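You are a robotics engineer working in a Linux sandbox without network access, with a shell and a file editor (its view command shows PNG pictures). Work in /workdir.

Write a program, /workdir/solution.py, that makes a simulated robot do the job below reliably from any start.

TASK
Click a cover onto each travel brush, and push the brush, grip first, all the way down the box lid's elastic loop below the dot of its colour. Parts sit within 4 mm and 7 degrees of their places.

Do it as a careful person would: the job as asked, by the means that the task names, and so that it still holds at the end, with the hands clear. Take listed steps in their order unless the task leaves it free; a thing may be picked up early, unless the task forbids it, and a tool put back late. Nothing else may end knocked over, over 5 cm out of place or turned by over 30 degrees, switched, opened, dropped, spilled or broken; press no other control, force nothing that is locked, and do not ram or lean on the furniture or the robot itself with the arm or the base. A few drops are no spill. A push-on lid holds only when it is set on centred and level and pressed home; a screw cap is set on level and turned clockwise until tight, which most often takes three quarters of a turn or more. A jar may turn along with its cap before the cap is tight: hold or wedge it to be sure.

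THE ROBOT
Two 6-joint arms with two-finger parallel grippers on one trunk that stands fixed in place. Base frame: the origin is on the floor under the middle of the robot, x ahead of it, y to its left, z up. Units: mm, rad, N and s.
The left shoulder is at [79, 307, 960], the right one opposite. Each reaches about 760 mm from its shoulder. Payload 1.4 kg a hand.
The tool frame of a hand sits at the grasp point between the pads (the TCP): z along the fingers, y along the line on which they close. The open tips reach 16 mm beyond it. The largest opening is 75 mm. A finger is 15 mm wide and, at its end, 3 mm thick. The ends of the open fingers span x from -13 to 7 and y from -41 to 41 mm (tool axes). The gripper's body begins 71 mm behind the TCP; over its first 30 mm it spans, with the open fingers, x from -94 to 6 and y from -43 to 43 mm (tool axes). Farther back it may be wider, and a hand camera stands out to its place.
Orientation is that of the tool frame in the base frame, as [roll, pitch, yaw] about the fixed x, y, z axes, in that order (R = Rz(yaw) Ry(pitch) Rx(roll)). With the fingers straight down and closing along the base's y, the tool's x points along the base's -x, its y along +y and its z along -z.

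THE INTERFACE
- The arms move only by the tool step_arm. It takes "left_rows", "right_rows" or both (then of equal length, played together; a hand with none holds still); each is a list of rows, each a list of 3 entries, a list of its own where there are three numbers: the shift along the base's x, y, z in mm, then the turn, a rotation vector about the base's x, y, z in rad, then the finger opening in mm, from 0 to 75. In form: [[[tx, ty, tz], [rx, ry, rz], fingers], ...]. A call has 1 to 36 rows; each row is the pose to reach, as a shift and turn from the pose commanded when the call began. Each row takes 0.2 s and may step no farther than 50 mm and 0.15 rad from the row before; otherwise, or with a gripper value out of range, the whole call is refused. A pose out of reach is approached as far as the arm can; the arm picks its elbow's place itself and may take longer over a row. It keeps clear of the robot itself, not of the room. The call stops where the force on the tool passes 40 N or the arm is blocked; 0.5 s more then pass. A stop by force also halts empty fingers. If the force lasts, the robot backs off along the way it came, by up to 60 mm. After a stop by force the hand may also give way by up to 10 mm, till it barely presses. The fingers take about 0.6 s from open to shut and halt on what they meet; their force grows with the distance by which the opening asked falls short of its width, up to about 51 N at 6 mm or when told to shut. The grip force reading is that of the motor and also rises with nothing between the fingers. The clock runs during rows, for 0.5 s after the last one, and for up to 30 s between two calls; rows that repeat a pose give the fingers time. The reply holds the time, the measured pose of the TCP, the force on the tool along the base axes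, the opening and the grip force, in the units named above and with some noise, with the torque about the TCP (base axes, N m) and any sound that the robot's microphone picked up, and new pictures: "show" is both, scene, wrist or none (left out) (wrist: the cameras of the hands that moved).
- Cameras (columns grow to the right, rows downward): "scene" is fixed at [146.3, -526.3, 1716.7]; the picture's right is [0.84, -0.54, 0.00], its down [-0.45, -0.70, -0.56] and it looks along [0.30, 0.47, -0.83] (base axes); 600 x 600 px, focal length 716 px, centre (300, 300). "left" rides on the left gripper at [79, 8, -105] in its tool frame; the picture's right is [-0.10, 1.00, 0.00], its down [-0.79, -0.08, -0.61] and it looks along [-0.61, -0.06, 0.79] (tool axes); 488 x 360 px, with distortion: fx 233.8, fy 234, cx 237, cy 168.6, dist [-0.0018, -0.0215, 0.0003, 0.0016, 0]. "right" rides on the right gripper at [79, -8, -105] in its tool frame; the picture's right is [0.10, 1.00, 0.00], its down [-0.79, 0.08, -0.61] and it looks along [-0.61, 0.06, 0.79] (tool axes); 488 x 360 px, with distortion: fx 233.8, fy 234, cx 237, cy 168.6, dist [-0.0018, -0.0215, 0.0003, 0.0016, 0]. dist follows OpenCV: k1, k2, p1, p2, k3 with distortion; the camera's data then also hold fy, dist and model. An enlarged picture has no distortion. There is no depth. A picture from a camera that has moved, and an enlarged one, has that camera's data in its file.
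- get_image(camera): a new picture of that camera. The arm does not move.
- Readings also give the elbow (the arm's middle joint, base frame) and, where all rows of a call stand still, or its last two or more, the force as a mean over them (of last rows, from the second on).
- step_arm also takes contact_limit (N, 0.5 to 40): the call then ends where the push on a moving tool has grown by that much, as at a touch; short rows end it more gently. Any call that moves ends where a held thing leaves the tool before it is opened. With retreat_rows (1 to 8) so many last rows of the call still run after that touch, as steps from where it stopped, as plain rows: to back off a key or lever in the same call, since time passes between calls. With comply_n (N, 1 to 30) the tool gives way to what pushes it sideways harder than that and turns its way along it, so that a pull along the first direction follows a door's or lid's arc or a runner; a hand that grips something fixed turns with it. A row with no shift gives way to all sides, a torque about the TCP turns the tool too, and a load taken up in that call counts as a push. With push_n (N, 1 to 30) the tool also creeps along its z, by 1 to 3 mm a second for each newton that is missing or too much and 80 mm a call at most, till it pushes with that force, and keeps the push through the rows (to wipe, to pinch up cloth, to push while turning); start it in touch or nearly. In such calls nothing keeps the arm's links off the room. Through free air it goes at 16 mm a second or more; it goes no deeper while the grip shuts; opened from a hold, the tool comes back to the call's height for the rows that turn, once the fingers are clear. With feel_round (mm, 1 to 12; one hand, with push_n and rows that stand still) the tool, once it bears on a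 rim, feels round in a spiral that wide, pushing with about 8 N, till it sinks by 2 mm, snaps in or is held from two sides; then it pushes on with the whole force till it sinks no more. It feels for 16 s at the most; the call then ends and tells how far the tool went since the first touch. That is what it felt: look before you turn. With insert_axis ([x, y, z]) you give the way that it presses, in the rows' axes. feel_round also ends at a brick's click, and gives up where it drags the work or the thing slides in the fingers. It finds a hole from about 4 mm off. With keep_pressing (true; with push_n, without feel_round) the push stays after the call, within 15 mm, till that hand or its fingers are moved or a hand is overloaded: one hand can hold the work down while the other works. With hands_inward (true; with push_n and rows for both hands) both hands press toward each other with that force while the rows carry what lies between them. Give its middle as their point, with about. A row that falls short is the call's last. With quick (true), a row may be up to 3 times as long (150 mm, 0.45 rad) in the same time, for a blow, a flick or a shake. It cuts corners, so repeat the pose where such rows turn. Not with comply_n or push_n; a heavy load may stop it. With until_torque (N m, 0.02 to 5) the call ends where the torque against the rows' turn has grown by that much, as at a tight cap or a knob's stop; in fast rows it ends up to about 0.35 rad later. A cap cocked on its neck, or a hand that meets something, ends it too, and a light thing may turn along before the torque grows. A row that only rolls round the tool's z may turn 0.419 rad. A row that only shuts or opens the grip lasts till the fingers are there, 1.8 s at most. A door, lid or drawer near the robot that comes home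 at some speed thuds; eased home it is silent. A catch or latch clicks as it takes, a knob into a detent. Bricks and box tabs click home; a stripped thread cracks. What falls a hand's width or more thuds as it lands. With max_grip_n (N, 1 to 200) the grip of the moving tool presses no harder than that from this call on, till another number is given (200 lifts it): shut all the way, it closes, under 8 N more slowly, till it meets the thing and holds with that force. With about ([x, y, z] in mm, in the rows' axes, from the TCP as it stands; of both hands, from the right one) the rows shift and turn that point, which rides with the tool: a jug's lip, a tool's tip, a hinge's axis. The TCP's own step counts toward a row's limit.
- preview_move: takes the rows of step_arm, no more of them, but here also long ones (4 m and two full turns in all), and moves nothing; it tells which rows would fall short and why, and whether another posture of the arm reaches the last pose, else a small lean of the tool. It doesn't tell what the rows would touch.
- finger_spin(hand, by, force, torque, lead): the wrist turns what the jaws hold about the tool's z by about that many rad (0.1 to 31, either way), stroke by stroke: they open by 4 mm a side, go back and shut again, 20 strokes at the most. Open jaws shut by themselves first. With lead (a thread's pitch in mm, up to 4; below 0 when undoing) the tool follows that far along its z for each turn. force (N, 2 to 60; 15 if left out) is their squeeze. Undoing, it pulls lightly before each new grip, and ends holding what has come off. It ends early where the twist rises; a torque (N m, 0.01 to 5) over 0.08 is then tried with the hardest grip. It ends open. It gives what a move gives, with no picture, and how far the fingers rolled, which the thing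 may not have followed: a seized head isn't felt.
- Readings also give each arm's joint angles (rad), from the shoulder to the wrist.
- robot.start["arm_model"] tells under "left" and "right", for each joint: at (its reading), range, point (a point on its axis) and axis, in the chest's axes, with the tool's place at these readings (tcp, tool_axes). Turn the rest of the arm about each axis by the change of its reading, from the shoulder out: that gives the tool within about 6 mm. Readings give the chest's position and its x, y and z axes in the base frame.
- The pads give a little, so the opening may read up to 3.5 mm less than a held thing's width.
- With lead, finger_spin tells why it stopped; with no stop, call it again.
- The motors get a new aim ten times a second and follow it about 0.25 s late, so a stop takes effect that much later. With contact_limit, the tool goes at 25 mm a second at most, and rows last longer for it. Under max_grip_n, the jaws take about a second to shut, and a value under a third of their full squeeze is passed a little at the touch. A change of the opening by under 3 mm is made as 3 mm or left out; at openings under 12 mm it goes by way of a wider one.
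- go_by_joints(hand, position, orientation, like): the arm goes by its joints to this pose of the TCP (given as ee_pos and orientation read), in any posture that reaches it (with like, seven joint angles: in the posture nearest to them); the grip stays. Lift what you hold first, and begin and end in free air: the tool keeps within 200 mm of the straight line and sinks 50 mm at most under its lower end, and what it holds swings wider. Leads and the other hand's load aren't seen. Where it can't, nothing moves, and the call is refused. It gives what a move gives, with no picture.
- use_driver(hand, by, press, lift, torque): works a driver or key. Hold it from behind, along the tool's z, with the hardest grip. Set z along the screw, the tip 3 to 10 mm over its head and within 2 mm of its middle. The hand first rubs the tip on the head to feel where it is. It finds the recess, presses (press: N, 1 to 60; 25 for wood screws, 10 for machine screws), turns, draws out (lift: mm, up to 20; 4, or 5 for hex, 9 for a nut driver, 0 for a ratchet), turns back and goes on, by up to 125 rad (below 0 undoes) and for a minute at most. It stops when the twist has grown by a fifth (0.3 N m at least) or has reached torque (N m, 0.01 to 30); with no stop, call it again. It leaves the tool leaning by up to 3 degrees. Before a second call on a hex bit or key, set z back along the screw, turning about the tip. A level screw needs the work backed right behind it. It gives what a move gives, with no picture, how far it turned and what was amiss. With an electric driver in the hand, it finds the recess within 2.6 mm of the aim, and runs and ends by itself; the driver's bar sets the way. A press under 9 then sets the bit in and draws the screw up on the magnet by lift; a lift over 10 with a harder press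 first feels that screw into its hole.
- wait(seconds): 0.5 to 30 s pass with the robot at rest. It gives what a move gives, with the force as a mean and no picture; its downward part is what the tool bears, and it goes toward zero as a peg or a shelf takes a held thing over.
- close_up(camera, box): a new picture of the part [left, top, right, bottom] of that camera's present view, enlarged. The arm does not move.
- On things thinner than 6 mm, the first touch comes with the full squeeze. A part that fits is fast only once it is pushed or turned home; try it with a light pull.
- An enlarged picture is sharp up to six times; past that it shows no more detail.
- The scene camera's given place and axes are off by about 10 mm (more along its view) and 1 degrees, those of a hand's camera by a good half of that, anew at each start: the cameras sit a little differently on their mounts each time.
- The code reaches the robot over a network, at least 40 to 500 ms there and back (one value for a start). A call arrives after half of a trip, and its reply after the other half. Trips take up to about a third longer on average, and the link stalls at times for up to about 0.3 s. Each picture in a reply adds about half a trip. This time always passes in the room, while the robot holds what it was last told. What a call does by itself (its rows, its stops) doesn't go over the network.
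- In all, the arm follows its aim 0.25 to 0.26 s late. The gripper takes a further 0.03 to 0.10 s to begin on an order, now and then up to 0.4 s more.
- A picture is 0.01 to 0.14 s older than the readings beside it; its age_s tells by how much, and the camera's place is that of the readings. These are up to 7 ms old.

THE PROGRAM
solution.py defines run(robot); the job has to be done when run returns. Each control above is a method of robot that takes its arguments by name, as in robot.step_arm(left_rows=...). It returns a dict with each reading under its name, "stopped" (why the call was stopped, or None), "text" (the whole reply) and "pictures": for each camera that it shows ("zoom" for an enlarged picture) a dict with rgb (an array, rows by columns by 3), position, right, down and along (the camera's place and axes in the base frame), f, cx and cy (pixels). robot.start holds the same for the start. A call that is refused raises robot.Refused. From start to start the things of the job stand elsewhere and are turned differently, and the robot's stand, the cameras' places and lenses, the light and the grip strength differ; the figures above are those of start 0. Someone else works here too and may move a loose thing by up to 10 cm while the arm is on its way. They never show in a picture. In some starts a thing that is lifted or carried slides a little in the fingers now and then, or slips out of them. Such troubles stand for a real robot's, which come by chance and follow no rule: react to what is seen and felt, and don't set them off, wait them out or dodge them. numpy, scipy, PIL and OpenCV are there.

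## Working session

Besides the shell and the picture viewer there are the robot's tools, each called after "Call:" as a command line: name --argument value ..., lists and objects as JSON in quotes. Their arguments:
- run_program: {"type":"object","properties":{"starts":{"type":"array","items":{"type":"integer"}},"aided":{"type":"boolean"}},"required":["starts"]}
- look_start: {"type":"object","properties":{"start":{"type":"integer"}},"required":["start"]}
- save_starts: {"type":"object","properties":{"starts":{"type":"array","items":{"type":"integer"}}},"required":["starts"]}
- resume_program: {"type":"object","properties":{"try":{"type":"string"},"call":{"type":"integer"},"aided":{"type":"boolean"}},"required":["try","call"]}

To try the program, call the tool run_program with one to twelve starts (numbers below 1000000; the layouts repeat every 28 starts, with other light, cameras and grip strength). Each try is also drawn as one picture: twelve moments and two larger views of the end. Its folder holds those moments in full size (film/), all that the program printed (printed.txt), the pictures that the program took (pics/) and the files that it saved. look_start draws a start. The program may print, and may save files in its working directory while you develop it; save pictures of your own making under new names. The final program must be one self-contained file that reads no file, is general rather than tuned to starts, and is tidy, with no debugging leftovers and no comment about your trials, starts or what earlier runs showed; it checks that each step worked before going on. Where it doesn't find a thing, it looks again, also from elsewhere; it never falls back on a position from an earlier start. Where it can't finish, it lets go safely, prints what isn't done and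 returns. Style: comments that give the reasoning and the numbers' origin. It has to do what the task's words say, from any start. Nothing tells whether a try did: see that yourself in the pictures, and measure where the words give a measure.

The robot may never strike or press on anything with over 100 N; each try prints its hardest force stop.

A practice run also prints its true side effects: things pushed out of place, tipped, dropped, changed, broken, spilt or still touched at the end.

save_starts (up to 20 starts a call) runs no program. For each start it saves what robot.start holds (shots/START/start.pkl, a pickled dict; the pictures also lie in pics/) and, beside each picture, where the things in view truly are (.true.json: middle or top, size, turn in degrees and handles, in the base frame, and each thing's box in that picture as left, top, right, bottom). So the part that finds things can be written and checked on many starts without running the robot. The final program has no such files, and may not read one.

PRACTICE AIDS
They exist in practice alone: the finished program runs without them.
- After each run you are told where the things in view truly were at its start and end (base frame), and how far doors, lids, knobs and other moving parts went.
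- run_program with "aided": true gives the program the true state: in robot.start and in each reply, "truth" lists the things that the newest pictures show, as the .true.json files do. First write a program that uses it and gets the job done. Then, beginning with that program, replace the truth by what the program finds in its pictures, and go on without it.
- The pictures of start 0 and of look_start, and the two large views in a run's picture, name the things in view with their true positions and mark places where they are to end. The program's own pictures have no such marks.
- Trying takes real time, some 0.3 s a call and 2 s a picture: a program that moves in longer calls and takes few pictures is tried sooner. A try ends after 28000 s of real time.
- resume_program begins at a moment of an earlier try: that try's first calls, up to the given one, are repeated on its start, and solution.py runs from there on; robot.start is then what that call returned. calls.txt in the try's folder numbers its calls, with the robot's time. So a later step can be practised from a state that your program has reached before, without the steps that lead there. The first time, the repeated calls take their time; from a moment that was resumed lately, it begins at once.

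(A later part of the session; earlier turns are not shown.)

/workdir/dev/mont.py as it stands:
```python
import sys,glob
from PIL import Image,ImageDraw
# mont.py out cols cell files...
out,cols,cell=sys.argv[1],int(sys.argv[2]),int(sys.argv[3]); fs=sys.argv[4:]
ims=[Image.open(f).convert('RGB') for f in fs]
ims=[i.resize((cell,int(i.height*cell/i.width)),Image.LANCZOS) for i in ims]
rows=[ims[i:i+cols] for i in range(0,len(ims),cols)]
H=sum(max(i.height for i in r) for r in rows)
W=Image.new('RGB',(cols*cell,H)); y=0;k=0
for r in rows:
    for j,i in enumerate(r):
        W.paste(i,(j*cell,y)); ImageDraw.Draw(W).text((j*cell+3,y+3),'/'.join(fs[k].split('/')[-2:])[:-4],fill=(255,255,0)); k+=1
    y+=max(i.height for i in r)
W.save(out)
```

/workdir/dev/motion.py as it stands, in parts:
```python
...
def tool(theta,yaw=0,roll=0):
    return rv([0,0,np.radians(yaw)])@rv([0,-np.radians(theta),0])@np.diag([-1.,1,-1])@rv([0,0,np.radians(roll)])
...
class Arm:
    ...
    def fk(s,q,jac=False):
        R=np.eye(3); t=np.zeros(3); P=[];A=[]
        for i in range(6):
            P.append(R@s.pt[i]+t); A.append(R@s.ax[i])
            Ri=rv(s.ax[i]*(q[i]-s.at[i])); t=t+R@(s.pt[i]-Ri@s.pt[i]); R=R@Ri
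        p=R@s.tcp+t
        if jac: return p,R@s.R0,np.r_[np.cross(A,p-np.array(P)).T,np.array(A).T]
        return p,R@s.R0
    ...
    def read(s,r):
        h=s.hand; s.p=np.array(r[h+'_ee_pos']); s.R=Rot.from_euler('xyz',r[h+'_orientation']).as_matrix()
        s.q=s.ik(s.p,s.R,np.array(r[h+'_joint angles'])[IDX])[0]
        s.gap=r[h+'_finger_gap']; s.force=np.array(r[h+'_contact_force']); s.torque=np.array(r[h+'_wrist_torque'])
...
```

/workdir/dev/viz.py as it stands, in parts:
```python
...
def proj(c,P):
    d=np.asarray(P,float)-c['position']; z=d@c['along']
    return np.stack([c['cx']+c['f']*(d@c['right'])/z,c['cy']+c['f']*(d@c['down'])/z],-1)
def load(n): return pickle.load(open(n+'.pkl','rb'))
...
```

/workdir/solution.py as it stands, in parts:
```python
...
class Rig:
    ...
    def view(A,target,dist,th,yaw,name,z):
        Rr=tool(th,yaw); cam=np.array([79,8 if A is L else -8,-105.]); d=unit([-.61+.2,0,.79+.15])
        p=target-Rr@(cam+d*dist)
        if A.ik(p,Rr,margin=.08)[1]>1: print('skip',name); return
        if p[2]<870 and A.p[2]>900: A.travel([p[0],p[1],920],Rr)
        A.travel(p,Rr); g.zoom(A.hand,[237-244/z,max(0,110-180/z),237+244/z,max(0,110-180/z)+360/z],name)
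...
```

View /tmp/m.png

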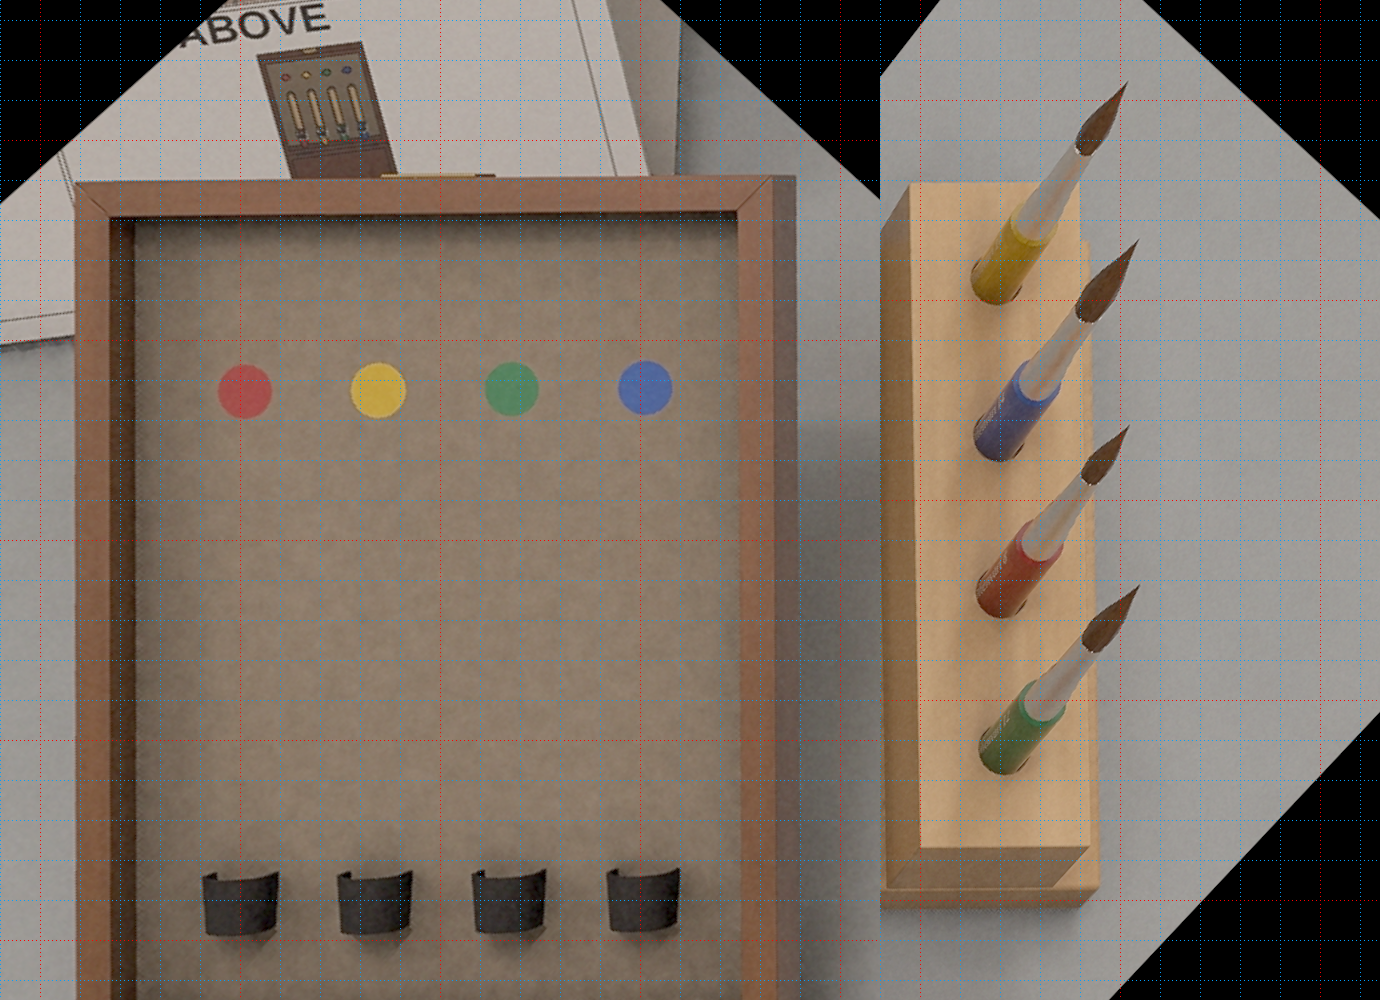

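```bash
cd /workdir; cat > dev/vision.py <<'E'
import numpy as np, cv2
from scipy.spatial.transform import Rotation as Rot
from scipy.spatial import ConvexHull
def rv(v): return cv2.Rodrigues(np.array(v,float))[0]
def logR(R): return Rot.from_matrix(R).as_rotvec()
def unit(v):
    v=np.asarray(v,float); return v/(np.linalg.norm(v,axis=-1,keepdims=True)+1e-12)
X,Y,Z=np.eye(3)
class Pose:
    def __init__(s,p=(0,0,0),R=None): s.p=np.array(p,float); s.R=np.eye(3) if R is None else np.array(R,float)
    def __mul__(s,o): return Pose(s(o.p),s.R@o.R)
    def __call__(s,P): return np.asarray(P,float)@s.R.T+s.p
    def inv(s): return Pose(-s.R.T@s.p,s.R.T)
    def moved(s,d,about): 
        R=rv(d[3:]); return Pose(about+d[:3]+R@(s.p-about),R@s.R)
class View:
    def __init__(s,pic,cam=None):
        s.rgb=pic['rgb']; s.h,s.w=s.rgb.shape[:2]; s.f=pic['f']; s.c=np.array([pic['cx'],pic['cy']])-.5
        s.cam=cam or Pose(pic['position'],Rot.from_matrix(np.c_[pic['right'],pic['down'],pic['along']]).as_matrix())
        im=s.rgb.astype(np.float32); im/=np.percentile(im.mean(2),75)
        r,g,b=cv2.split(im); s.feat=cv2.merge([(r+g+b)/3,1.2*(r-g),1.2*((r+g)/2-b)])
        s.free=np.ones((s.h,s.w),np.uint8); s._maps=None
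    def project(s,P):
        Q=(np.asarray(P,float)-s.cam.p)@s.cam.R
        return s.c+s.f*Q[...,:2]/np.maximum(Q[...,2:],5.)
    def ray(s,uv):
        uv=np.asarray(uv,float); return unit(np.concatenate([(uv-s.c)/s.f,np.ones(uv.shape[:-1]+(1,))],-1)@s.cam.R.T)
    def sample(s,img,uv):
        uv=np.asarray(uv,np.float32); sh=uv.shape[:-1]; uv=uv.reshape(sh[0],-1,2)
        return cv2.remap(img,uv[...,0],uv[...,1],cv2.INTER_LINEAR,borderMode=cv2.BORDER_REPLICATE).reshape(sh+img.shape[2:])
    def sees(s,uv,m=2):
        ok=(uv[:,0]>m)&(uv[:,0]<s.w-1-m)&(uv[:,1]>m)&(uv[:,1]<s.h-1-m)
        i=np.clip(np.round(uv),0,[s.w-1,s.h-1]).astype(int); return ok&(s.free[i[:,1],i[:,0]]>0)
    def hide(s,P,grow=4):
        uv=np.clip(s.project(P),-5000,5000).astype(np.int32); hull=cv2.convexHull(uv)
        cv2.fillConvexPoly(s.free,hull,0); cv2.polylines(s.free,[hull],True,0,int(2*grow)+1)
    def maps(s):
        if s._maps is None:
            g=cv2.GaussianBlur(s.feat,(0,0),1.3); gx=cv2.Sobel(g,-1,1,0)/8; gy=cv2.Sobel(g,-1,0,1)/8
            a,b,c=(gx*gx).sum(2),(gx*gy).sum(2),(gy*gy).sum(2)
            mag=np.sqrt(a+c); ang=.5*np.arctan2(2*b,a-c); out=[]
            for k in range(8):
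                e=np.clip((mag-.006)/.02,0,1)*np.maximum(np.cos(2*(ang-k*np.pi/8)),0)**2*s.free
                e=cv2.GaussianBlur(cv2.dilate(e.astype(np.float32),np.ones((5,5))),(0,0),1.5)
                out.append((e-cv2.blur(e,(31,31))*.7)[::4,::4])
            s._maps=np.array(out)
        return s._maps
class Shape:
    """Edges of a thing as seen from an eye point, in the thing's frame."""
    def __init__(s,eye,step=3.): s.eye=eye; s.step=step; s.P=[]; s.T=[]; s.tag=[]; s.boxes=[]; s.rods=[]
    def add(s,P,T,tag): s.P.append(P); s.T.append(np.broadcast_to(T,P.shape)); s.tag+=[tag]*len(P)
    def line(s,a,b,tag,step=None):
        a,b=np.array(a,float),np.array(b,float); n=max(1,int(round(np.linalg.norm(b-a)/(step or s.step))))
        s.add(a+np.outer((np.arange(n)+.5)/n,b-a),unit(b-a),tag)
    def arc(s,c,e1,e2,r,tag,a0=0,a1=2*np.pi,n=12):
        t=a0+(a1-a0)*(np.arange(n)+.5)/n; co,si=np.cos(t)[:,None],np.sin(t)[:,None]
        s.add(c+r*(co*e1+si*e2),co*e2-si*e1,tag)
    def outline(s,corners,tag,step=None):
        for a,b in zip(corners,np.roll(corners,-1,0)): s.line(a,b,tag,step)
    def solid(s,lo,hi,pose=Pose()): s.boxes.append((np.array(lo,float),np.array(hi,float),pose))
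    def block(s,lo,hi,tag,step=None,foot=False):
        s.solid(lo,hi); xy=[(lo[0],lo[1]),(hi[0],lo[1]),(hi[0],hi[1]),(lo[0],hi[1])]
        s.outline([(*c,hi[2]) for c in xy],tag,step)
        if foot: s.outline([(*c,lo[2]) for c in xy],tag,step)
        for c in xy: s.line((*c,lo[2]),(*c,hi[2]),tag,step)
    def rod(s,o,a,prof,tag,rings=()):
        prof=np.array(prof,float); o=np.array(o,float); side=unit(np.cross(a,s.eye-o)); front=np.cross(side,a)
        for (h0,r0),(h1,r1) in zip(prof,prof[1:]):
            if h1-h0>1.5:
                for k in (-1,1): s.line(o+h0*a+k*r0*side,o+h1*a+k*r1*side,tag)
        for h,r,facing in rings:
            away=facing*((s.eye-o)@a-h)>0
            s.arc(o+h*a,side,front*(-1 if away else 1),r,tag+'.',.2*np.pi,.8*np.pi,5)
        s.rods.append((o,a,prof))
    def edges(s):
        P=np.concatenate(s.P); T=np.concatenate(s.T); D=P-s.eye; L=np.linalg.norm(D,axis=1); D=D/L[:,None]; vis=np.ones(len(P),bool)
        for lo,hi,pose in s.boxes:
            e=pose.inv()(s.eye); d=D@pose.R+1e-9; t0,t1=(lo+.3-e)/d,(hi-.3-e)/d
            near,far=np.minimum(t0,t1).max(1),np.maximum(t0,t1).min(1); vis&=~((near<far)&(near<L-.5)&(far>0))
        for o,a,prof in s.rods:
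            w=s.eye-o; da=D@a; t=(da*(w@a)-D@w)/(1-da**2+1e-9); Q=w+t[:,None]*D; h=Q@a
            r=np.interp(h,prof[:,0],prof[:,1],left=-9,right=-9); dist=np.linalg.norm(Q-h[:,None]*a,axis=1)
            vis&=~((dist<r+.7)&(t<L-8))
        return P[vis],T[vis],np.array(s.tag)[vis]
def trace(view,model,pose):
    sh=Shape(pose.inv()(view.cam.p)); model(sh); P,T,tag=sh.edges()
    W=pose(P); uv=view.project(W); t=unit(view.project(pose(P+.5*T))-uv)
    ok=view.sees(uv)&((W-view.cam.p)@view.cam.R[:,2]>20)
    return P[ok],uv[ok],np.c_[-t[ok,1],t[ok,0]],tag[ok]
def seek(view,uv,n,reach):
    """Offset along each normal of the best edge within reach, and its strength."""
    k=int(np.ceil(reach))+3; o=np.arange(-k,k+1); t=np.c_[n[:,1],-n[:,0]]
    pts=uv[:,None,None]+o[None,:,None,None]*n[:,None,None]+np.arange(-3,4,1.5)[None,None,:,None]*t[:,None,None]
    prof=view.sample(view.feat,pts).mean(2)
    g=np.linalg.norm(prof[:,4:]+prof[:,3:-1]*1.5-prof[:,1:-3]*1.5-prof[:,:-4],axis=2)/2.5; o=o[2:-2]
    peak=(g[:,1:-1]>=g[:,:-2])&(g[:,1:-1]>=g[:,2:])
    score=peak*np.sqrt(np.minimum(g[:,1:-1],.25))*np.exp(-.5*(o[1:-1]/(.8*reach))**2)
    i=score.argmax(1)+1; r=np.arange(len(i)); a,b,c=g[r,i-1],g[r,i],g[r,i+1]
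    return o[i]+np.clip(.5*(a-c)/np.minimum(a-2*b+c,-1e-6),-.5,.5),b*(score.max(1)>0)
class Fit: pass
def refine(views,model,pose,about,sigma,reaches=(10,7,5,3,2,2),prior=None):
    """sigma: 6 stds or a 6x6 covariance of (shift, turn about `about`)."""
    prior=prior or pose; S=np.array(sigma,float); W0=np.linalg.inv(S) if S.ndim==2 else np.diag(1/S**2)
    for reach in reaches:
        obs=[]
        for v in views:
            P,uv,n,tag=trace(v,model,pose)
            if len(P):
                d,g=seek(v,uv,n,reach); obs.append((v,P,n,((uv*n).sum(1)+d),np.clip((g-.02)/.06,0,1),tag))
        if not obs: return None
        for it in range(4):
            c=pose(about); H=W0.copy(); b=-W0@np.r_[c-prior(about),logR(pose.R@prior.R.T)]; res=[]
            for v,P,n,goal,w,tag in obs:
                Wd=pose(P); Q=(Wd-v.cam.p)@v.cam.R; z=Q[:,2:]
                G=(v.f/z*np.c_[n,-(n*Q[:,:2]).sum(1,keepdims=True)/z])@v.cam.R.T
                J=np.c_[G,np.cross(Wd-c,G)]; r=goal-(v.project(Wd)*n).sum(1)
                ww=w/(1+(r/(.3*reach))**2)**2/4
                H+=J.T@(J*ww[:,None]); b+=J.T@(ww*r); res.append(r)
            pose=pose.moved(np.linalg.solve(H,b),c)
    f=Fit(); f.pose=pose; f.cov=np.linalg.inv(H); f.obs=obs; f.res=np.concatenate(res); f.tag=np.concatenate([o[5] for o in obs])
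    f.hit=np.concatenate([o[4] for o in obs])*np.exp(-.5*(f.res/1.2)**2); f.score=f.hit.sum()/(len(f.hit)+20)
    return f
def guesses(view,model,pose,about,span,rolls=(-4,0,4),depths=(0,),keep=4):
    """Poses near `pose` at which the model's edges lie on edges of the picture."""
    maps=view.maps(); k=int(span/4)+1; pad=np.pad(maps,((0,0),(k,k),(k,k))); out=[]; c=pose(about); ray=unit(c-view.cam.p)
    for roll in rolls:
        for dz in depths:
            p=pose.moved(np.r_[ray*dz,ray*np.radians(roll)],c); P,uv,n,tag=trace(view,model,p)
            if len(P)<10: continue
            b=np.round(np.arctan2(n[:,1],n[:,0])/(np.pi/8)).astype(int)%8; ij=np.minimum(np.round(uv/4).astype(int),[maps.shape[2]-1,maps.shape[1]-1])
            acc=np.zeros((2*k+1,2*k+1),np.float32)
            for bb,(i,j) in zip(b,ij): acc+=pad[bb,j:j+2*k+1,i:i+2*k+1]
            acc/=len(P)+20
            for j,i in zip(*np.nonzero(acc==cv2.dilate(acc,np.ones((7,7))))):
                out.append((acc[j,i],p,np.array([i-k,j-k])*4.))
    out.sort(key=lambda x:-x[0]); res=[]
    for sc,p,shift in out[:keep]:
        w=np.cross(ray,view.ray(view.project(c)+shift)); res.append(p.moved(np.r_[0,0,0,w],view.cam.p))
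    return res
def locate(views,model,pose,about,sigma,span,**k):
    fits=[refine(views,model,p,about,sigma,prior=pose) for p in guesses(views[0],model,pose,about,span,**k)]
    return max([f for f in fits if f],key=lambda f:f.score,default=None)
def draw(view,model,pose,scale=2):
    im=cv2.resize(view.rgb,None,fx=scale,fy=scale,interpolation=cv2.INTER_CUBIC).copy(); P,uv,n,tag=trace(view,model,pose)
    if len(P):
        d,g=seek(view,uv,n,2)
        for p,dd,gg in zip(uv,d,g): cv2.circle(im,tuple(((p+.5)*scale*8-4).astype(int)),10,(0,255,0) if abs(dd)<1.2 and gg>.04 else (255,0,255),-1,cv2.LINE_AA,3)
    return im
E
cat > dev/geo.py <<'E'
from vision import *
G=dict(lw=88,ll=219,l0=0,rim=9,floor=-15,du=166,dr=7,u0=28,u1=42,ln=-8,lr=8.3,lr1=9.3,pitch=34,
       px=35,py=85,pz=18,cr=6,cz=98,cc=94,ct=4.2,sx=21,sy=83,sz=34,bx=35,by=85,bz=12,gr=6,gz=57,f1=65,fr=4.7,f2=88,fr2=3.3)
def lid(sh,G=G):
    # x along the lid from the hinge, y to the left, z out of its open face
    w,l,r=G['lw'],G['ll'],G['rim']; l0=G['l0']
    for m in (0,r): sh.outline([(l0+m,-w+m,0),(l-m,-w+m,0),(l-m,w-m,0),(l0+m,w-m,0)][1:]+[(l0+m,-w+m,0)],'rim',8)
    sh.P.pop(3); sh.T.pop(3); sh.tag=['rim']*sum(len(p) for p in sh.P)
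    sh.solid((l0,-w,-24),(l0+r,w,0)); sh.solid((l0,-w,-24),(l,-w+r,0)); sh.solid((l0,w-r,-24),(l,w,0))
    for k in range(4):
        y=(k-1.5)*G['pitch']
        sh.arc(np.array([G['du'],y,G['floor']]),X,Y,G['dr'],'dot',n=16)
        sh.arc(np.array([G['u1'],y,G['ln']]),Y,Z,G['lr1'],'loop',.12*np.pi,.88*np.pi,8)
        sh.arc(np.array([G['u0'],y,G['ln']]),Y,Z,G['lr'],'loop',.2*np.pi,.8*np.pi,6)
        e=unit((sh.eye-[0,y,G['ln']])*[0,1,1]); side=np.array([0,e[2],-e[1]])
        for s in (-1,1): sh.line([G['u0']+1,y,G['ln']]+s*side*G['lr'],[G['u1']-4,y,G['ln']]+s*side*G['lr'],'loop',2.5)
def pegs(sh,G=G):
    sh.block((-G['px'],-G['py'],0),(G['px'],G['py'],G['pz']),'block',5)
    for k in range(4):
        sh.rod((0,(k-1.5)*40,0),Z,[(G['pz'],G['cr']),(G['cc'],G['cr']),(G['cz'],G['ct'])],f'c{k}',[(G['cz'],G['ct'],1)])
def stand(sh,G=G):
    sh.block((-G['bx'],-G['by'],0),(G['bx'],G['by'],G['bz']),'block',5)
    sh.block((-G['sx'],-G['sy'],G['bz']),(G['sx'],G['sy'],G['sz']),'block',5)
    for k in range(4):
        sh.rod((0,(k-1.5)*40,0),Z,[(G['sz'],G['gr']),(G['gz'],G['gr']),(G['gz']+.1,G['fr']),(G['f1'],G['fr']),(G['f2'],G['fr2'])],f'b{k}')
E
cat > dev/fitgeo.py <<'E'
import sys,glob,pickle,time; sys.path.insert(0,'/workdir/dev')
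from geo import *
from scipy.optimize import least_squares
np.set_printoptions(precision=2,suppress=True,linewidth=200)
which=sys.argv[1]; keys=sys.argv[2].split(',')
model={'lid':lid,'peg':pegs,'stand':stand}[which]; about={'lid':[100,0,0],'peg':[0,0,40],'stand':[0,0,40]}[which]
def truepose(tr):
    T={t['name']:t for t in tr}
    if which=='lid': return Pose(np.add(T['walnut sketch box']['centre'],[110,0,20]),rv([0,-np.radians(35),0]))
    t=T['cover peg block' if which=='peg' else 'drilled brush stand']; return Pose([*t['centre'][:2],740],rv([0,0,np.radians(t['yaw']+90)]))
D=[]
for f in sorted(glob.glob(f'runs/008*/{which}_*.pkl')):
    pic,r,tr=pickle.load(open(f,'rb')); st=pickle.load(open(f.rsplit('/',1)[0]+'/start.pkl','rb'))
    v=View(pic); v.free=(cv2.erode((cv2.morphologyEx((pic['rgb'].max(2)<60).astype(np.uint8),cv2.MORPH_OPEN,np.ones((3,3)))==0).astype(np.uint8),np.ones((7,7))))
    n,lab=cv2.connectedComponents(1-v.free); v.free=(~np.isin(lab,[x for x in np.unique(lab[-1]) if x])).astype(np.uint8)
    tp=truepose(st['truth']+tr); t0=time.time()
    fit=locate([v],model,tp,about,[20,20,20,.1,.1,.1],70,depths=(-12,0,12))
    D.append([f,v,tp,fit,r]); 
print([round(d[3].score,2) for d in D],time.time()-t0)
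for rnd in range(5):
    # Schur-style update of the dimensions
    H=np.zeros((len(keys),)*2); b=np.zeros(len(keys))
    for d in D:
        f,v,tp,fit,r=d; fit=d[3]=refine([v],model,fit.pose,about,[50,50,50,.3,.3,.3],(4,3,2,2))
        if fit.score<.4: continue
        eye=fit.pose.inv()(v.cam.p)
        def pts(Gx):
            sh=Shape(eye); model(sh,Gx); return np.concatenate(sh.P)
        P0=pts(G); _,P,n,goal,w,tag=fit.obs[0]
        idx=np.linalg.norm(P[:,None]-P0[None],axis=2).argmin(1); P=P0[idx]
        fun=lambda pose,P:(v.project(pose(P))*n).sum(1)
        f0=fun(fit.pose,P); J=[]
        try:
            for k in keys: J.append((fun(fit.pose,pts({**G,k:G[k]+1e-4})[idx])-f0)/1e-4)
        except IndexError: continue
        Jp=np.array([(fun(fit.pose.moved(e*1e-5,fit.pose(about)),P)-f0)/1e-5 for e in np.eye(6)]).T; J=np.clip(np.array(J).T,-20,20)
        res=goal-f0; ww=np.sqrt(w/(1+(res/1.)**2)**2)[:,None]; J*=ww; Jp*=ww; res=res*ww[:,0]
        J-=Jp@np.linalg.lstsq(Jp,J,rcond=None)[0]; H+=J.T@J; b+=J.T@res
    dx=np.linalg.solve(H+np.eye(len(keys))*2,b)*1.3
    for k,x in zip(keys,dx): G[k]+=x
    print({k:round(float(G[k]),2) for k in keys},np.mean([d[3].score for d in D]).round(3))
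for f,v,tp,fit,r in D:
    h='left' if 'left' in f else 'right'; tool=Pose(r[h+'_ee_pos'],Rot.from_euler('xyz',r[h+'_orientation']).as_matrix())
    E=tool.inv()*tp*fit.pose.inv()*tool
    print(f[9:-4].ljust(24),round(fit.score,2),E.p,np.degrees(logR(E.R)),np.array(r[h+'_joint angles'])[[0,1,3,4,5,6]])
pickle.dump([(f,tp,fit.pose,fit.score,fit.cov,v.cam,r) for f,v,tp,fit,r in D],open(f'/tmp/{which}.pkl','wb'))
ims=[draw(d[1],model,d[3].pose) for d in D[::max(1,len(D)//4)][:4]]
cv2.imwrite('/tmp/m.png',np.vstack([np.hstack(ims[:2]),np.hstack(ims[2:])])[...,::-1])
E
python3 dev/fitgeo.py lid lw,ll,l0,rim,floor,du,dr,u1,ln,lr,lr1
```

```text
[np.float64(0.83), np.float64(0.82), np.float64(0.8), np.float64(0.82), np.float64(0.82), np.float64(0.81), np.float64(0.82), np.float64(0.82), np.float64(0.84), np.float64(0.82), np.float64(0.8), np.float64(0.84), np.float64(0.81), np.float64(0.81), np.float64(0.77), np.float64(0.81), np.float64(0.73), np.float64(0.85), np.float64(0.84), np.float64(0.75), np.float64(0.81), np.float64(0.8), np.float64(0.84), np.float64(0.79), np.float64(0.84), np.float64(0.83), np.float64(0.82), np.float64(0.8), np.float64(0.78), np.float64(0.77), np.float64(0.79), np.float64(0.82), np.float64(0.82), np.float64(0.86), np.float64(0.79), np.float64(0.79), np.float64(0.81), np.float64(0.81), np.float64(0.84), np.float64(0.77), np.float64(0.84), np.float64(0.83), np.float64(0.75), np.float64(0.8), np.float64(0.84), np.float64(0.85), np.float64(0.85), np.float64(0.79), np.float64(0.81), np.float64(0.81), np.float64(0.78), np.float64(0.77), np.float64(0.84), np.float64(0.84)] 0.10816812515258789
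{'lw': 88.09, 'll': 218.88, 'l0': -0.63, 'rim': 8.83, 'floor': -13.11, 'du': 164.57, 'dr': 6.22, 'u1': 42.23, 'ln': -9.31, 'lr': 8.2, 'lr1': 8.43} 0.811
{'lw': 88.07, 'll': 218.7, 'l0': -0.7, 'rim': 8.77, 'floor': -13.4, 'du': 164.52, 'dr': 6.34, 'u1': 42.17, 'ln': -9.47, 'lr': 8.18, 'lr1': 8.43} 0.865
{'lw': 88.04, 'll': 218.65, 'l0': -0.68, 'rim': 8.74, 'floor': -13.39, 'du': 164.49, 'dr': 6.33, 'u1': 42.14, 'ln': -9.49, 'lr': 8.17, 'lr1': 8.45} 0.866
{'lw': 88.02, 'll': 218.64, 'l0': -0.64, 'rim': 8.7, 'floor': -13.39, 'du': 164.49, 'dr': 6.33, 'u1': 42.13, 'ln': -9.49, 'lr': 8.17, 'lr1': 8.47} 0.866
{'lw': 88.0, 'll': 218.62, 'l0': -0.6, 'rim': 8.66, 'floor': -13.4, 'du': 164.49, 'dr': 6.33, 'u1': 42.13, 'ln': -9.48, 'lr': 8.17, 'lr1': 8.47} 0.865
start0/lid_left9         0.88 [13.11  8.65  9.11] [-0.32  3.36 -1.03] [0.73 0.73 1.35 0.26 1.69 0.1 ]
start0/lid_right0        0.88 [-6.51 -1.17  2.84] [ 0.59 -0.98 -0.12] [0.36 0.4  1.72 0.39 1.69 0.15]
start0/lid_right1        0.86 [-7.92  1.43  2.44] [ 0.98 -0.69 -0.5 ] [ 0.18  0.42  1.89  0.06  1.31 -0.26]
start0/lid_right10       0.89 [-8.62  1.63  2.08] [ 0.81 -0.68 -0.65] [ 0.04  0.3   2.27 -0.33  1.07 -0.35]
start0/lid_right11       0.9 [-7.93 -2.21  1.59] [ 0.37 -1.1  -0.1 ] [ 0.41  0.43  1.98 -0.12  1.84  0.22]
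start0/lid_right13       0.85 [-6.53  0.86  4.32] [ 0.13 -1.18 -0.28] [0.36 0.97 0.71 1.12 1.76 0.48]
start0/lid_right2        0.88 [-6.28 -1.01  2.83] [ 0.72 -0.8  -0.22] [0.31 0.36 1.92 0.12 1.59 0.02]
start0/lid_right3        0.86 [-7.37 -0.84  4.  ] [ 0.78 -0.89  0.02] [0.31 0.68 1.15 0.89 1.61 0.08]
start0/lid_right4        0.91 [-7.24 -1.81  1.31] [ 0.51 -0.98 -0.26] [ 0.42  0.21  2.32 -0.32  1.8   0.16]
start0/lid_right5        0.88 [-5.81  0.73  2.66] [-0.17 -1.08 -0.3 ] [0.42 0.56 1.48 0.56 1.85 0.42]
start0/lid_right6        0.83 [-7.89  1.61  3.46] [ 1.41 -0.45 -0.31] [ 0.25  0.71  1.25  0.68  1.44 -0.24]
start0/lid_right7        0.91 [-6.75 -2.83  2.36] [ 0.25 -0.98 -0.08] [ 0.53  0.37  2.05 -0.08  2.04  0.4 ]
start0/lid_right8        0.84 [-6.85  1.03  3.93] [ 0.65 -1.06 -0.2 ] [0.33 0.67 1.18 0.85 1.65 0.16]
start0/lid_right9        0.88 [-7.58  1.68  2.02] [ 0.92 -0.46 -0.51] [ 0.07  0.24  2.21 -0.15  1.16 -0.34]
start22/lid_left1        0.81 [ 6.25 -2.09  6.14] [-0.91  1.28  1.57] [0.7  0.74 1.14 0.76 1.78 0.35]
start22/lid_left10       0.87 [10.62 -3.92  4.8 ] [-0.54  1.51  1.89] [ 0.7   0.3   2.04 -0.04  1.75  0.15]
start22/lid_left11       0.79 [ 7.18 -4.74  5.74] [-0.91  1.28  1.89] [0.7  0.85 1.05 0.73 1.84 0.43]
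start22/lid_left12       0.9 [ 7.1  -1.92  8.33] [-1.28  0.87  2.14] [0.85 0.63 1.33 0.7  2.05 0.7 ]
start22/lid_left13       0.89 [ 9.53 -3.91  6.36] [-1.08  1.24  2.11] [0.77 0.5  1.61 0.41 1.91 0.42]
start22/lid_left5        0.78 [ 4.08 -1.71  7.45] [-1.21  0.99  1.77] [0.73 1.07 0.55 1.14 1.91 0.68]
start22/lid_left8        0.9 [ 9.02 -0.96  7.97] [-1.01  1.14  2.22] [0.83 0.59 1.62 0.23 2.08 0.52]
start22/lid_right0       0.83 [ 7.14 -3.67 -7.26] [ 1.68  1.07 -5.  ] [0.57 0.42 1.58 0.63 1.71 0.24]
start22/lid_right1       0.89 [ 8.54 -2.38 -6.5 ] [ 1.53  1.3  -5.19] [0.51 0.26 2.06 0.04 1.61 0.04]
start22/lid_right10      0.88 [ 6.98 -5.62 -6.93] [ 1.3   0.23 -5.58] [0.82 0.54 1.85 0.04 2.33 0.68]
start22/lid_right11      0.89 [ 9.16 -2.97 -6.78] [ 1.57  0.66 -5.39] [0.66 0.43 1.72 0.4  1.92 0.47]
start22/lid_right12      0.86 [ 5.2  -0.64 -8.44] [ 1.99  1.51 -4.89] [0.5  0.71 1.   1.08 1.59 0.06]
start22/lid_right4       0.86 [ 6.26 -3.98 -6.96] [ 1.77  0.89 -4.88] [0.54 0.89 0.84 1.07 1.72 0.4 ]
start22/lid_right5       0.82 [ 7.56 -4.55 -5.95] [ 1.71  0.95 -5.11] [0.61 0.56 1.32 0.84 1.79 0.45]
start22/lid_right6       0.8 [ 7.09 -2.03 -7.27] [ 1.76  1.21 -5.11] [0.52 0.59 1.46 0.54 1.64 0.11]
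start22/lid_right7       0.8 [ 6.92 -4.3  -6.48] [ 1.66  0.82 -5.01] [0.57 0.69 1.26 0.73 1.78 0.39]
start22/lid_right8       0.85 [ 8.51 -4.86 -5.8 ] [ 1.74  0.93 -5.2 ] [0.6  0.57 1.52 0.49 1.85 0.41]
start24/lid_left0        0.89 [  1.27   2.24 -11.13] [ 0.49  0.33 -1.89] [0.74 0.64 1.52 0.37 2.11 0.63]
start24/lid_left1        0.9 [  2.78   1.6  -10.4 ] [ 0.44  0.5  -1.69] [0.85 0.61 1.64 0.3  2.29 0.76]
start24/lid_left10       0.91 [  2.2    0.31 -13.2 ] [ 0.43  0.13 -1.79] [0.71 0.27 2.08 0.01 1.9  0.3 ]
start24/lid_left11       0.83 [  1.37  -0.17 -12.52] [ 0.63  0.25 -1.84] [0.68 0.79 0.97 1.02 1.88 0.67]
start24/lid_left12       0.83 [  0.05   1.32 -11.64] [ 0.59  0.54 -2.13] [0.68 0.94 0.68 1.21 1.9  0.8 ]
start24/lid_left2        0.87 [  1.86  -1.52 -14.4 ] [ 0.54 -0.32 -1.87] [ 0.49  0.32  2.02 -0.01  1.48 -0.09]
start24/lid_left5        0.89 [  0.81   1.93 -10.88] [ 0.56  0.32 -1.95] [0.78 0.66 1.53 0.34 2.22 0.71]
start24/lid_left6        0.9 [  1.59   2.11 -10.09] [ 0.27  0.48 -1.97] [0.84 0.59 1.42 0.7  2.15 0.87]
start24/lid_left7        0.81 [  1.3    0.28 -12.24] [ 0.63  0.33 -2.04] [0.64 0.95 0.8  1.03 1.91 0.71]
start24/lid_left8        0.9 [  1.97   1.68 -11.02] [ 0.42  0.4  -2.08] [0.72 0.61 1.45 0.55 2.   0.6 ]
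start24/lid_left9        0.88 [  2.6   -1.17 -13.11] [ 0.53 -0.07 -1.85] [0.6  0.42 1.8  0.23 1.71 0.16]
start24/lid_right0       0.8 [11.07 -3.02  3.38] [-1.66  2.26  3.57] [ 0.53  0.55  1.61  0.31  1.47 -0.12]
start24/lid_right1       0.84 [ 3.81 -5.84  7.43] [-0.16  2.71  2.74] [0.68 0.97 0.67 1.15 1.86 0.66]
start24/lid_right10      0.9 [12.08 -0.96  4.66] [-1.57  2.56  2.93] [ 0.58  0.33  2.19 -0.32  1.61  0.03]
start24/lid_right11      0.9 [ 8.64 -4.08  6.38] [-0.85  2.54  2.43] [0.72 0.33 1.94 0.14 1.86 0.3 ]
start24/lid_right12      0.9 [ 8.71 -4.5   7.06] [-0.78  2.58  2.27] [0.74 0.37 1.96 0.04 1.91 0.32]
start24/lid_right13      0.87 [ 7.08 -3.46  7.07] [-0.41  2.62  2.22] [0.7  0.76 1.16 0.74 1.92 0.59]
start24/lid_right2       0.84 [ 9.82 -0.13  4.84] [-1.33  2.86  3.32] [0.57 0.72 1.15 0.81 1.58 0.01]
start24/lid_right3       0.84 [ 3.28 -5.76  8.24] [0.15 2.65 2.55] [0.72 0.94 0.7  1.17 1.93 0.79]
start24/lid_right5       0.89 [ 8.9  -3.11  9.87] [-0.7   2.2   1.16] [0.87 0.61 1.76 0.03 2.32 0.64]
start24/lid_right6       0.88 [ 8.53 -3.63 10.16] [-0.47  2.21  1.28] [0.82 0.68 1.63 0.12 2.28 0.64]
start24/lid_right8       0.9 [10.88 -2.15  6.37] [-1.15  2.58  2.52] [ 0.65  0.41  1.93 -0.02  1.76  0.18]
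start24/lid_right9       0.89 [10.54 -1.9   5.72] [-0.9   2.63  2.56] [0.65 0.38 1.83 0.21 1.74 0.19]
```

View /tmp/m.png

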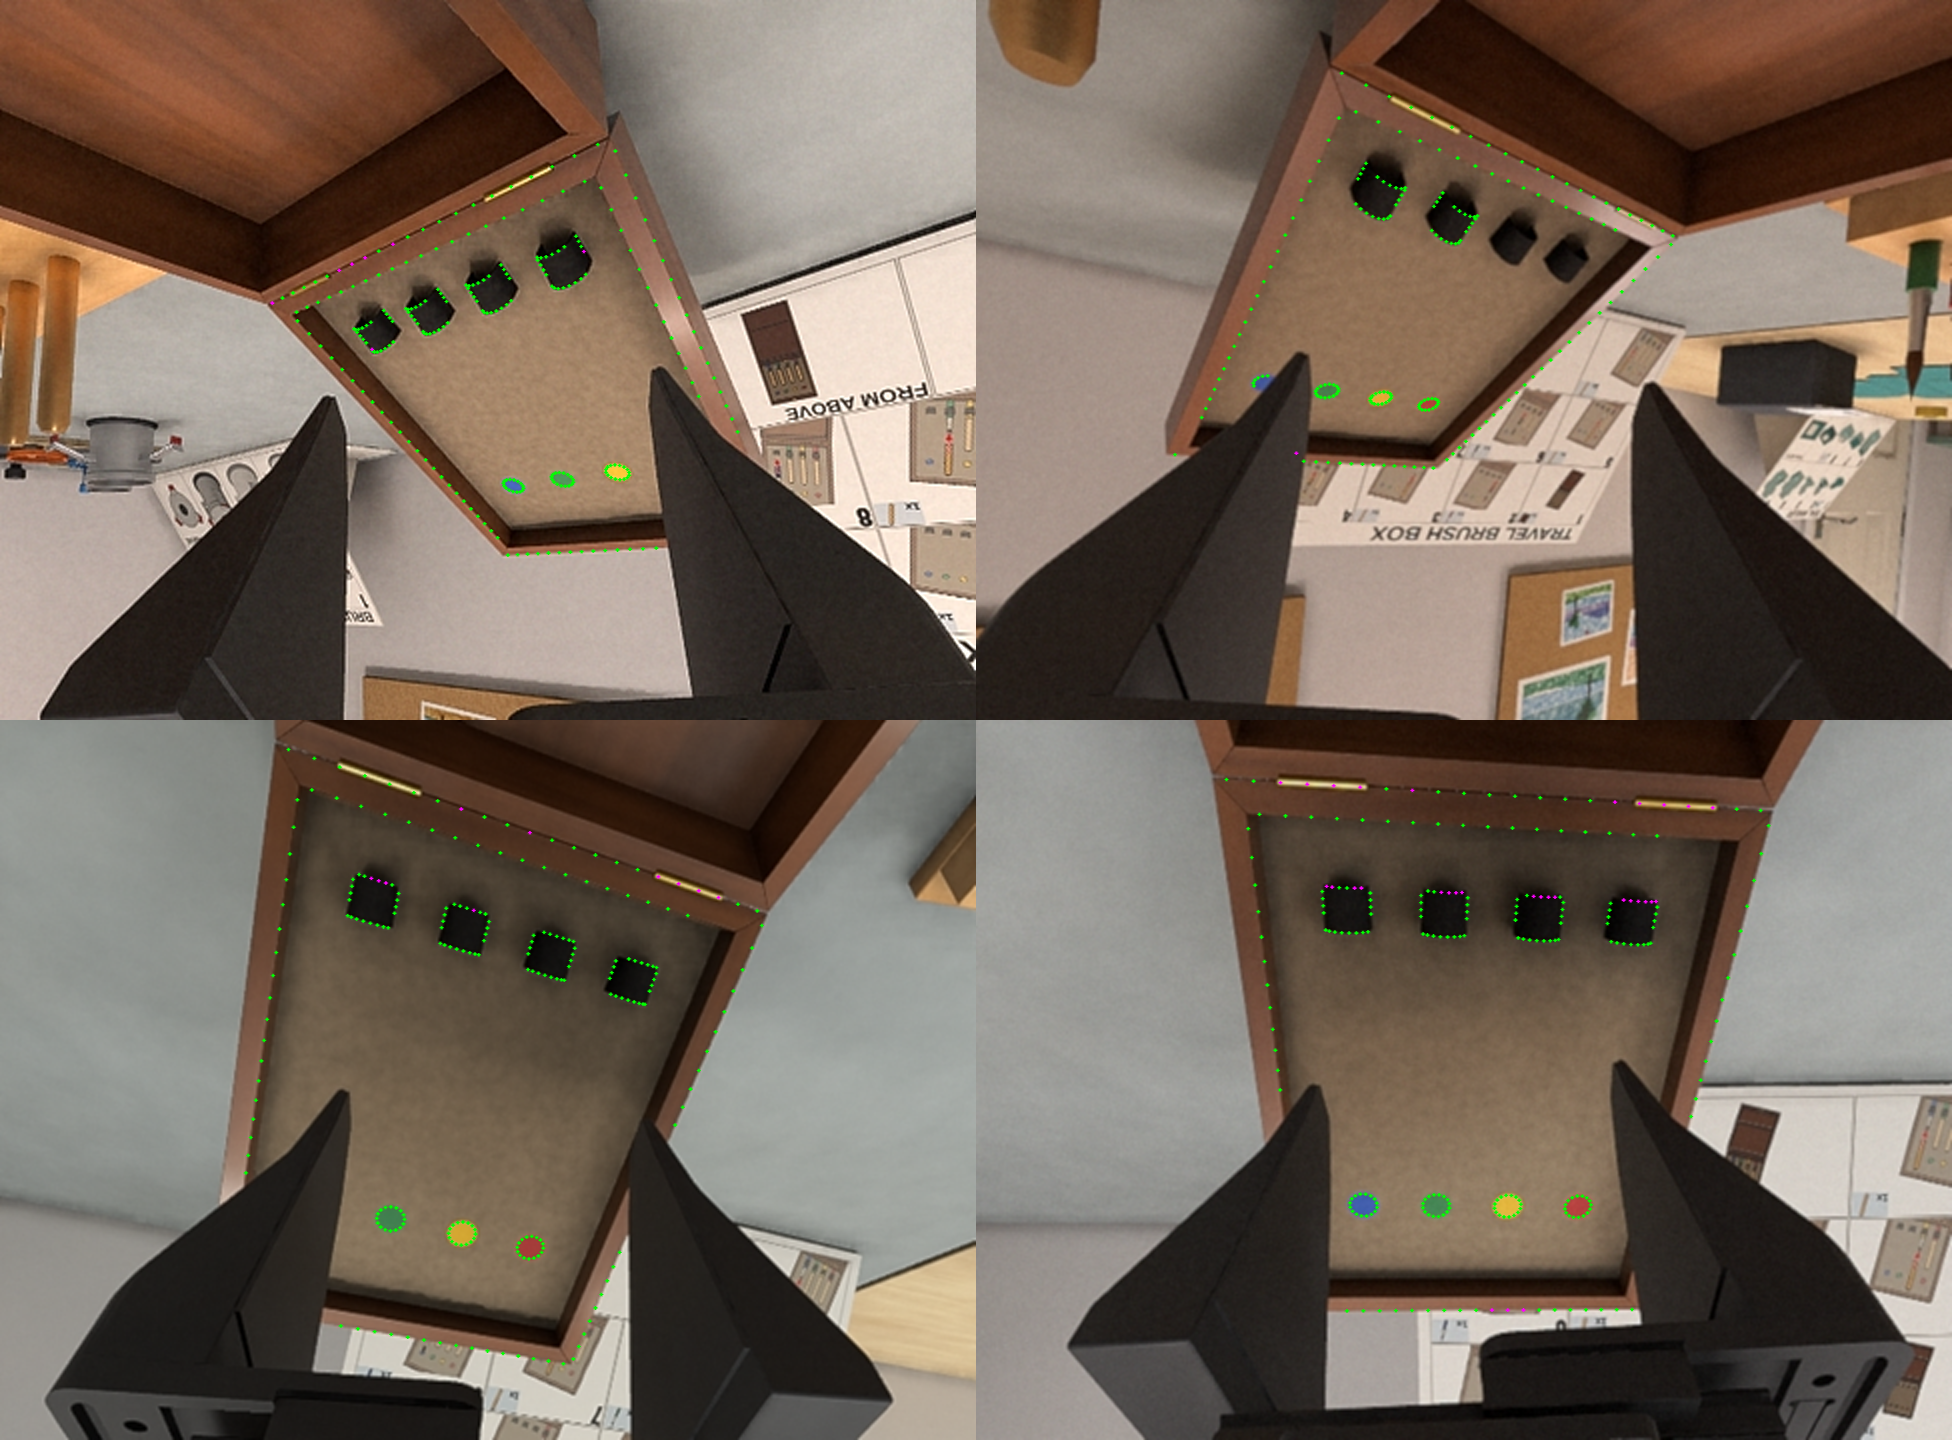

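```bash
cd /workdir; python3 dev/fitgeo.py peg px,py,pz,cr,cc,ct | head -7 | sed 's/np.float64//g' | cut -c1-300; cp /tmp/m.png /tmp/m1.png;  python3 dev/fitgeo.py stand sx,sy,bx,by,bz,gr,gz,fr,fr2 | head -7| sed 's/np.float64//g' | cut -c1-300; python3 dev/mont.py /tmp/m2.png 2 1000 /tmp/m1.png /tmp/m.png
cat > /tmp/a.py <<'E'
import sys,pickle; sys.path.insert(0,'/workdir/dev')
from geo import *
import motion
from scipy.optimize import least_squares
np.set_printoptions(precision=2,suppress=True,linewidth=200)
D=sum([[(w,)+d for d in pickle.load(open(f'/tmp/{w}.pkl','rb'))] for w in('lid','peg','stand')],[])
for s in (0,22,24):
  st=pickle.load(open(f'runs/008_start{s}/start.pkl','rb'))
  for h in ('left','right'):
    A=motion.Arm(None,h,st); E=[d for d in D if f'start{s}/' in d[1] and h in d[1] and d[4]>.5]
    rows=[]
    for w,f,tp,pose,sc,cov,cam,r in E:
        A.read(r); rows.append((w,A.q.copy(),Pose(A.p,A.R).inv()*cam,cam.inv()*pose,tp,cov,cam))
    def res(x,full=False):
        out=[]
        for w,q,mount,rel,tp,cov,cam in rows:
            p,R,J=A.fk(q,True); tau=J[2]/500
            qq=q+x[:6]/100; qq[1:4]+=x[12:15]*tau[1:4]/100
            T=Pose(*A.fk(qq))*Pose(x[6:9],rv(x[9:12]/100))*mount*rel
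            ab=np.array([100,0,0] if w=='lid' else [0,0,40])
            k={'lid':None,'peg':15,'stand':15}[w]
            t=tp if k is None else tp.moved(np.r_[x[15:17],0,0,0,x[17]/100],tp.p)
            out.append(np.r_[T(ab)-t(ab),np.degrees(logR(T.R@t.R.T))])
        out=np.array(out)
        if full: return out
        return np.r_[(out/[.7,.7,.7,.25,.25,.25]).ravel(),x/np.r_[[4]*6,[5]*3,[1]*3,[1]*3,.3,.3,.5]]
    x=least_squares(res,np.zeros(18),loss='soft_l1').x
    print(s,h,len(rows),'dq(10mrad)',x[:6],'cam',x[6:12],'flex',x[12:15],'\n   rms',np.sqrt((res(x,True)**2).mean(0)),'max',np.abs(res(x,True)).max(0))
E
python3 /tmp/a.py
```

```text
[(0.86), (0.9), (0.85), (0.89), (0.87), (0.89), (0.91), (0.9), (0.91), (0.89), (0.91), (0.9), (0.87), (0.91), (0.92), (0.91), (0.91), (0.9)] 0.11851310729980469
{'px': 34.73, 'py': 84.67, 'pz': 17.34, 'cr': 5.76, 'cc': 94.96, 'ct': 3.94} 0.894
{'px': 34.77, 'py': 84.69, 'pz': 17.26, 'cr': 5.79, 'cc': 95.35, 'ct': 3.74} 0.924
{'px': 34.77, 'py': 84.68, 'pz': 17.2, 'cr': 5.78, 'cc': 95.5, 'ct': 3.62} 0.924
{'px': 34.77, 'py': 84.67, 'pz': 17.17, 'cr': 5.78, 'cc': 95.62, 'ct': 3.56} 0.924
{'px': 34.77, 'py': 84.67, 'pz': 17.15, 'cr': 5.78, 'cc': 95.69, 'ct': 3.53} 0.923
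start0/peg_right0        0.89 [-7.57 -0.92  6.58] [ 0.91 -1.12 -0.58] [-0.11  0.56  1.34  1.15  1.52 -0.45]
[(0.71), (0.72), (0.71), (0.7), (0.74), (0.71), (0.7), (0.69), (0.69), (0.66), (0.7), (0.68), (0.74), (0.67), (0.69), (0.73), (0.72), (0.69)] 0.14177536964416504
{'sx': 21.31, 'sy': 83.75, 'bx': 35.18, 'by': 85.41, 'bz': 11.89, 'gr': 5.81, 'gz': 57.0, 'fr': 4.56, 'fr2': 2.87} 0.7
{'sx': 21.63, 'sy': 84.59, 'bx': 35.15, 'by': 85.69, 'bz': 11.53, 'gr': 5.73, 'gz': 57.0, 'fr': 4.27, 'fr2': 2.62} 0.769
{'sx': 21.83, 'sy': 85.0, 'bx': 35.03, 'by': 85.49, 'bz': 11.46, 'gr': 5.72, 'gz': 57.0, 'fr': 4.12, 'fr2': 2.54} 0.844
{'sx': 21.87, 'sy': 84.99, 'bx': 34.87, 'by': 85.27, 'bz': 11.3, 'gr': 5.72, 'gz': 57.0, 'fr': 4.05, 'fr2': 2.54} 0.867
{'sx': 21.87, 'sy': 84.98, 'bx': 34.87, 'by': 85.16, 'bz': 11.32, 'gr': 5.72, 'gz': 57.0, 'fr': 4.02, 'fr2': 2.56} 0.869
start0/stand_left0       0.82 [6.32 4.6  2.48] [ 0.81  3.57 -1.89] [ 0.45  0.44  1.51  0.96  1.49 -0.31]
0 left 7 dq(10mrad) [-1.34  3.25 -3.9   5.28  1.05  1.26] cam [-3.   -1.34  0.87  1.66  0.49 -0.05] flex [-0.08 -1.72 -0.37] 
   rms [0.6  1.12 1.12 0.22 0.14 0.15] max [1.08 2.53 2.06 0.39 0.2  0.24]
0 right 19 dq(10mrad) [ 0.44 -2.06  2.81 -2.37  0.48 -0.13] cam [-7.66 -1.57  4.98  0.8  -0.47  0.02] flex [-0.61  0.43 -0.54] 
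   rms [0.6  0.92 0.65 0.28 0.17 0.18] max [1.16 2.83 1.26 0.67 0.34 0.45]
22 left 13 dq(10mrad) [-0.42  1.66 -2.23  2.32  0.32 -2.45] cam [ 0.36 -8.16  1.67  0.02 -0.12  0.21] flex [ 0.16 -2.28 -0.12] 
   rms [0.81 1.17 1.03 0.11 0.2  0.12] max [1.58 2.67 2.28 0.22 0.33 0.24]
22 right 16 dq(10mrad) [ 0.24 -0.19 -1.6   1.25  0.54 -8.09] cam [ 4.13  1.26 -6.15  1.94  0.57 -0.26] flex [-0.21 -2.58 -0.83] 
   rms [0.44 0.77 0.64 0.25 0.18 0.14] max [1.18 1.77 1.3  0.73 0.34 0.36]
24 left 17 dq(10mrad) [-0.53 -1.18 -0.32 -0.18 -1.46  2.91] cam [ -0.77   1.43 -13.43   0.25  -0.35  -0.17] flex [-1.25 -1.25 -0.21] 
   rms [0.67 0.9  0.84 0.16 0.22 0.12] max [1.33 1.98 2.15 0.33 0.48 0.28]
24 right 18 dq(10mrad) [-1.91  1.13 -2.81  3.49 -2.55  3.76] cam [ 1.23  1.81  3.38 -1.57  0.21  0.14] flex [-0.26 -2.55 -0.8 ] 
   rms [0.81 1.21 0.75 0.21 0.14 0.21] max [1.74 2.73 1.64 0.64 0.27 0.58]
```

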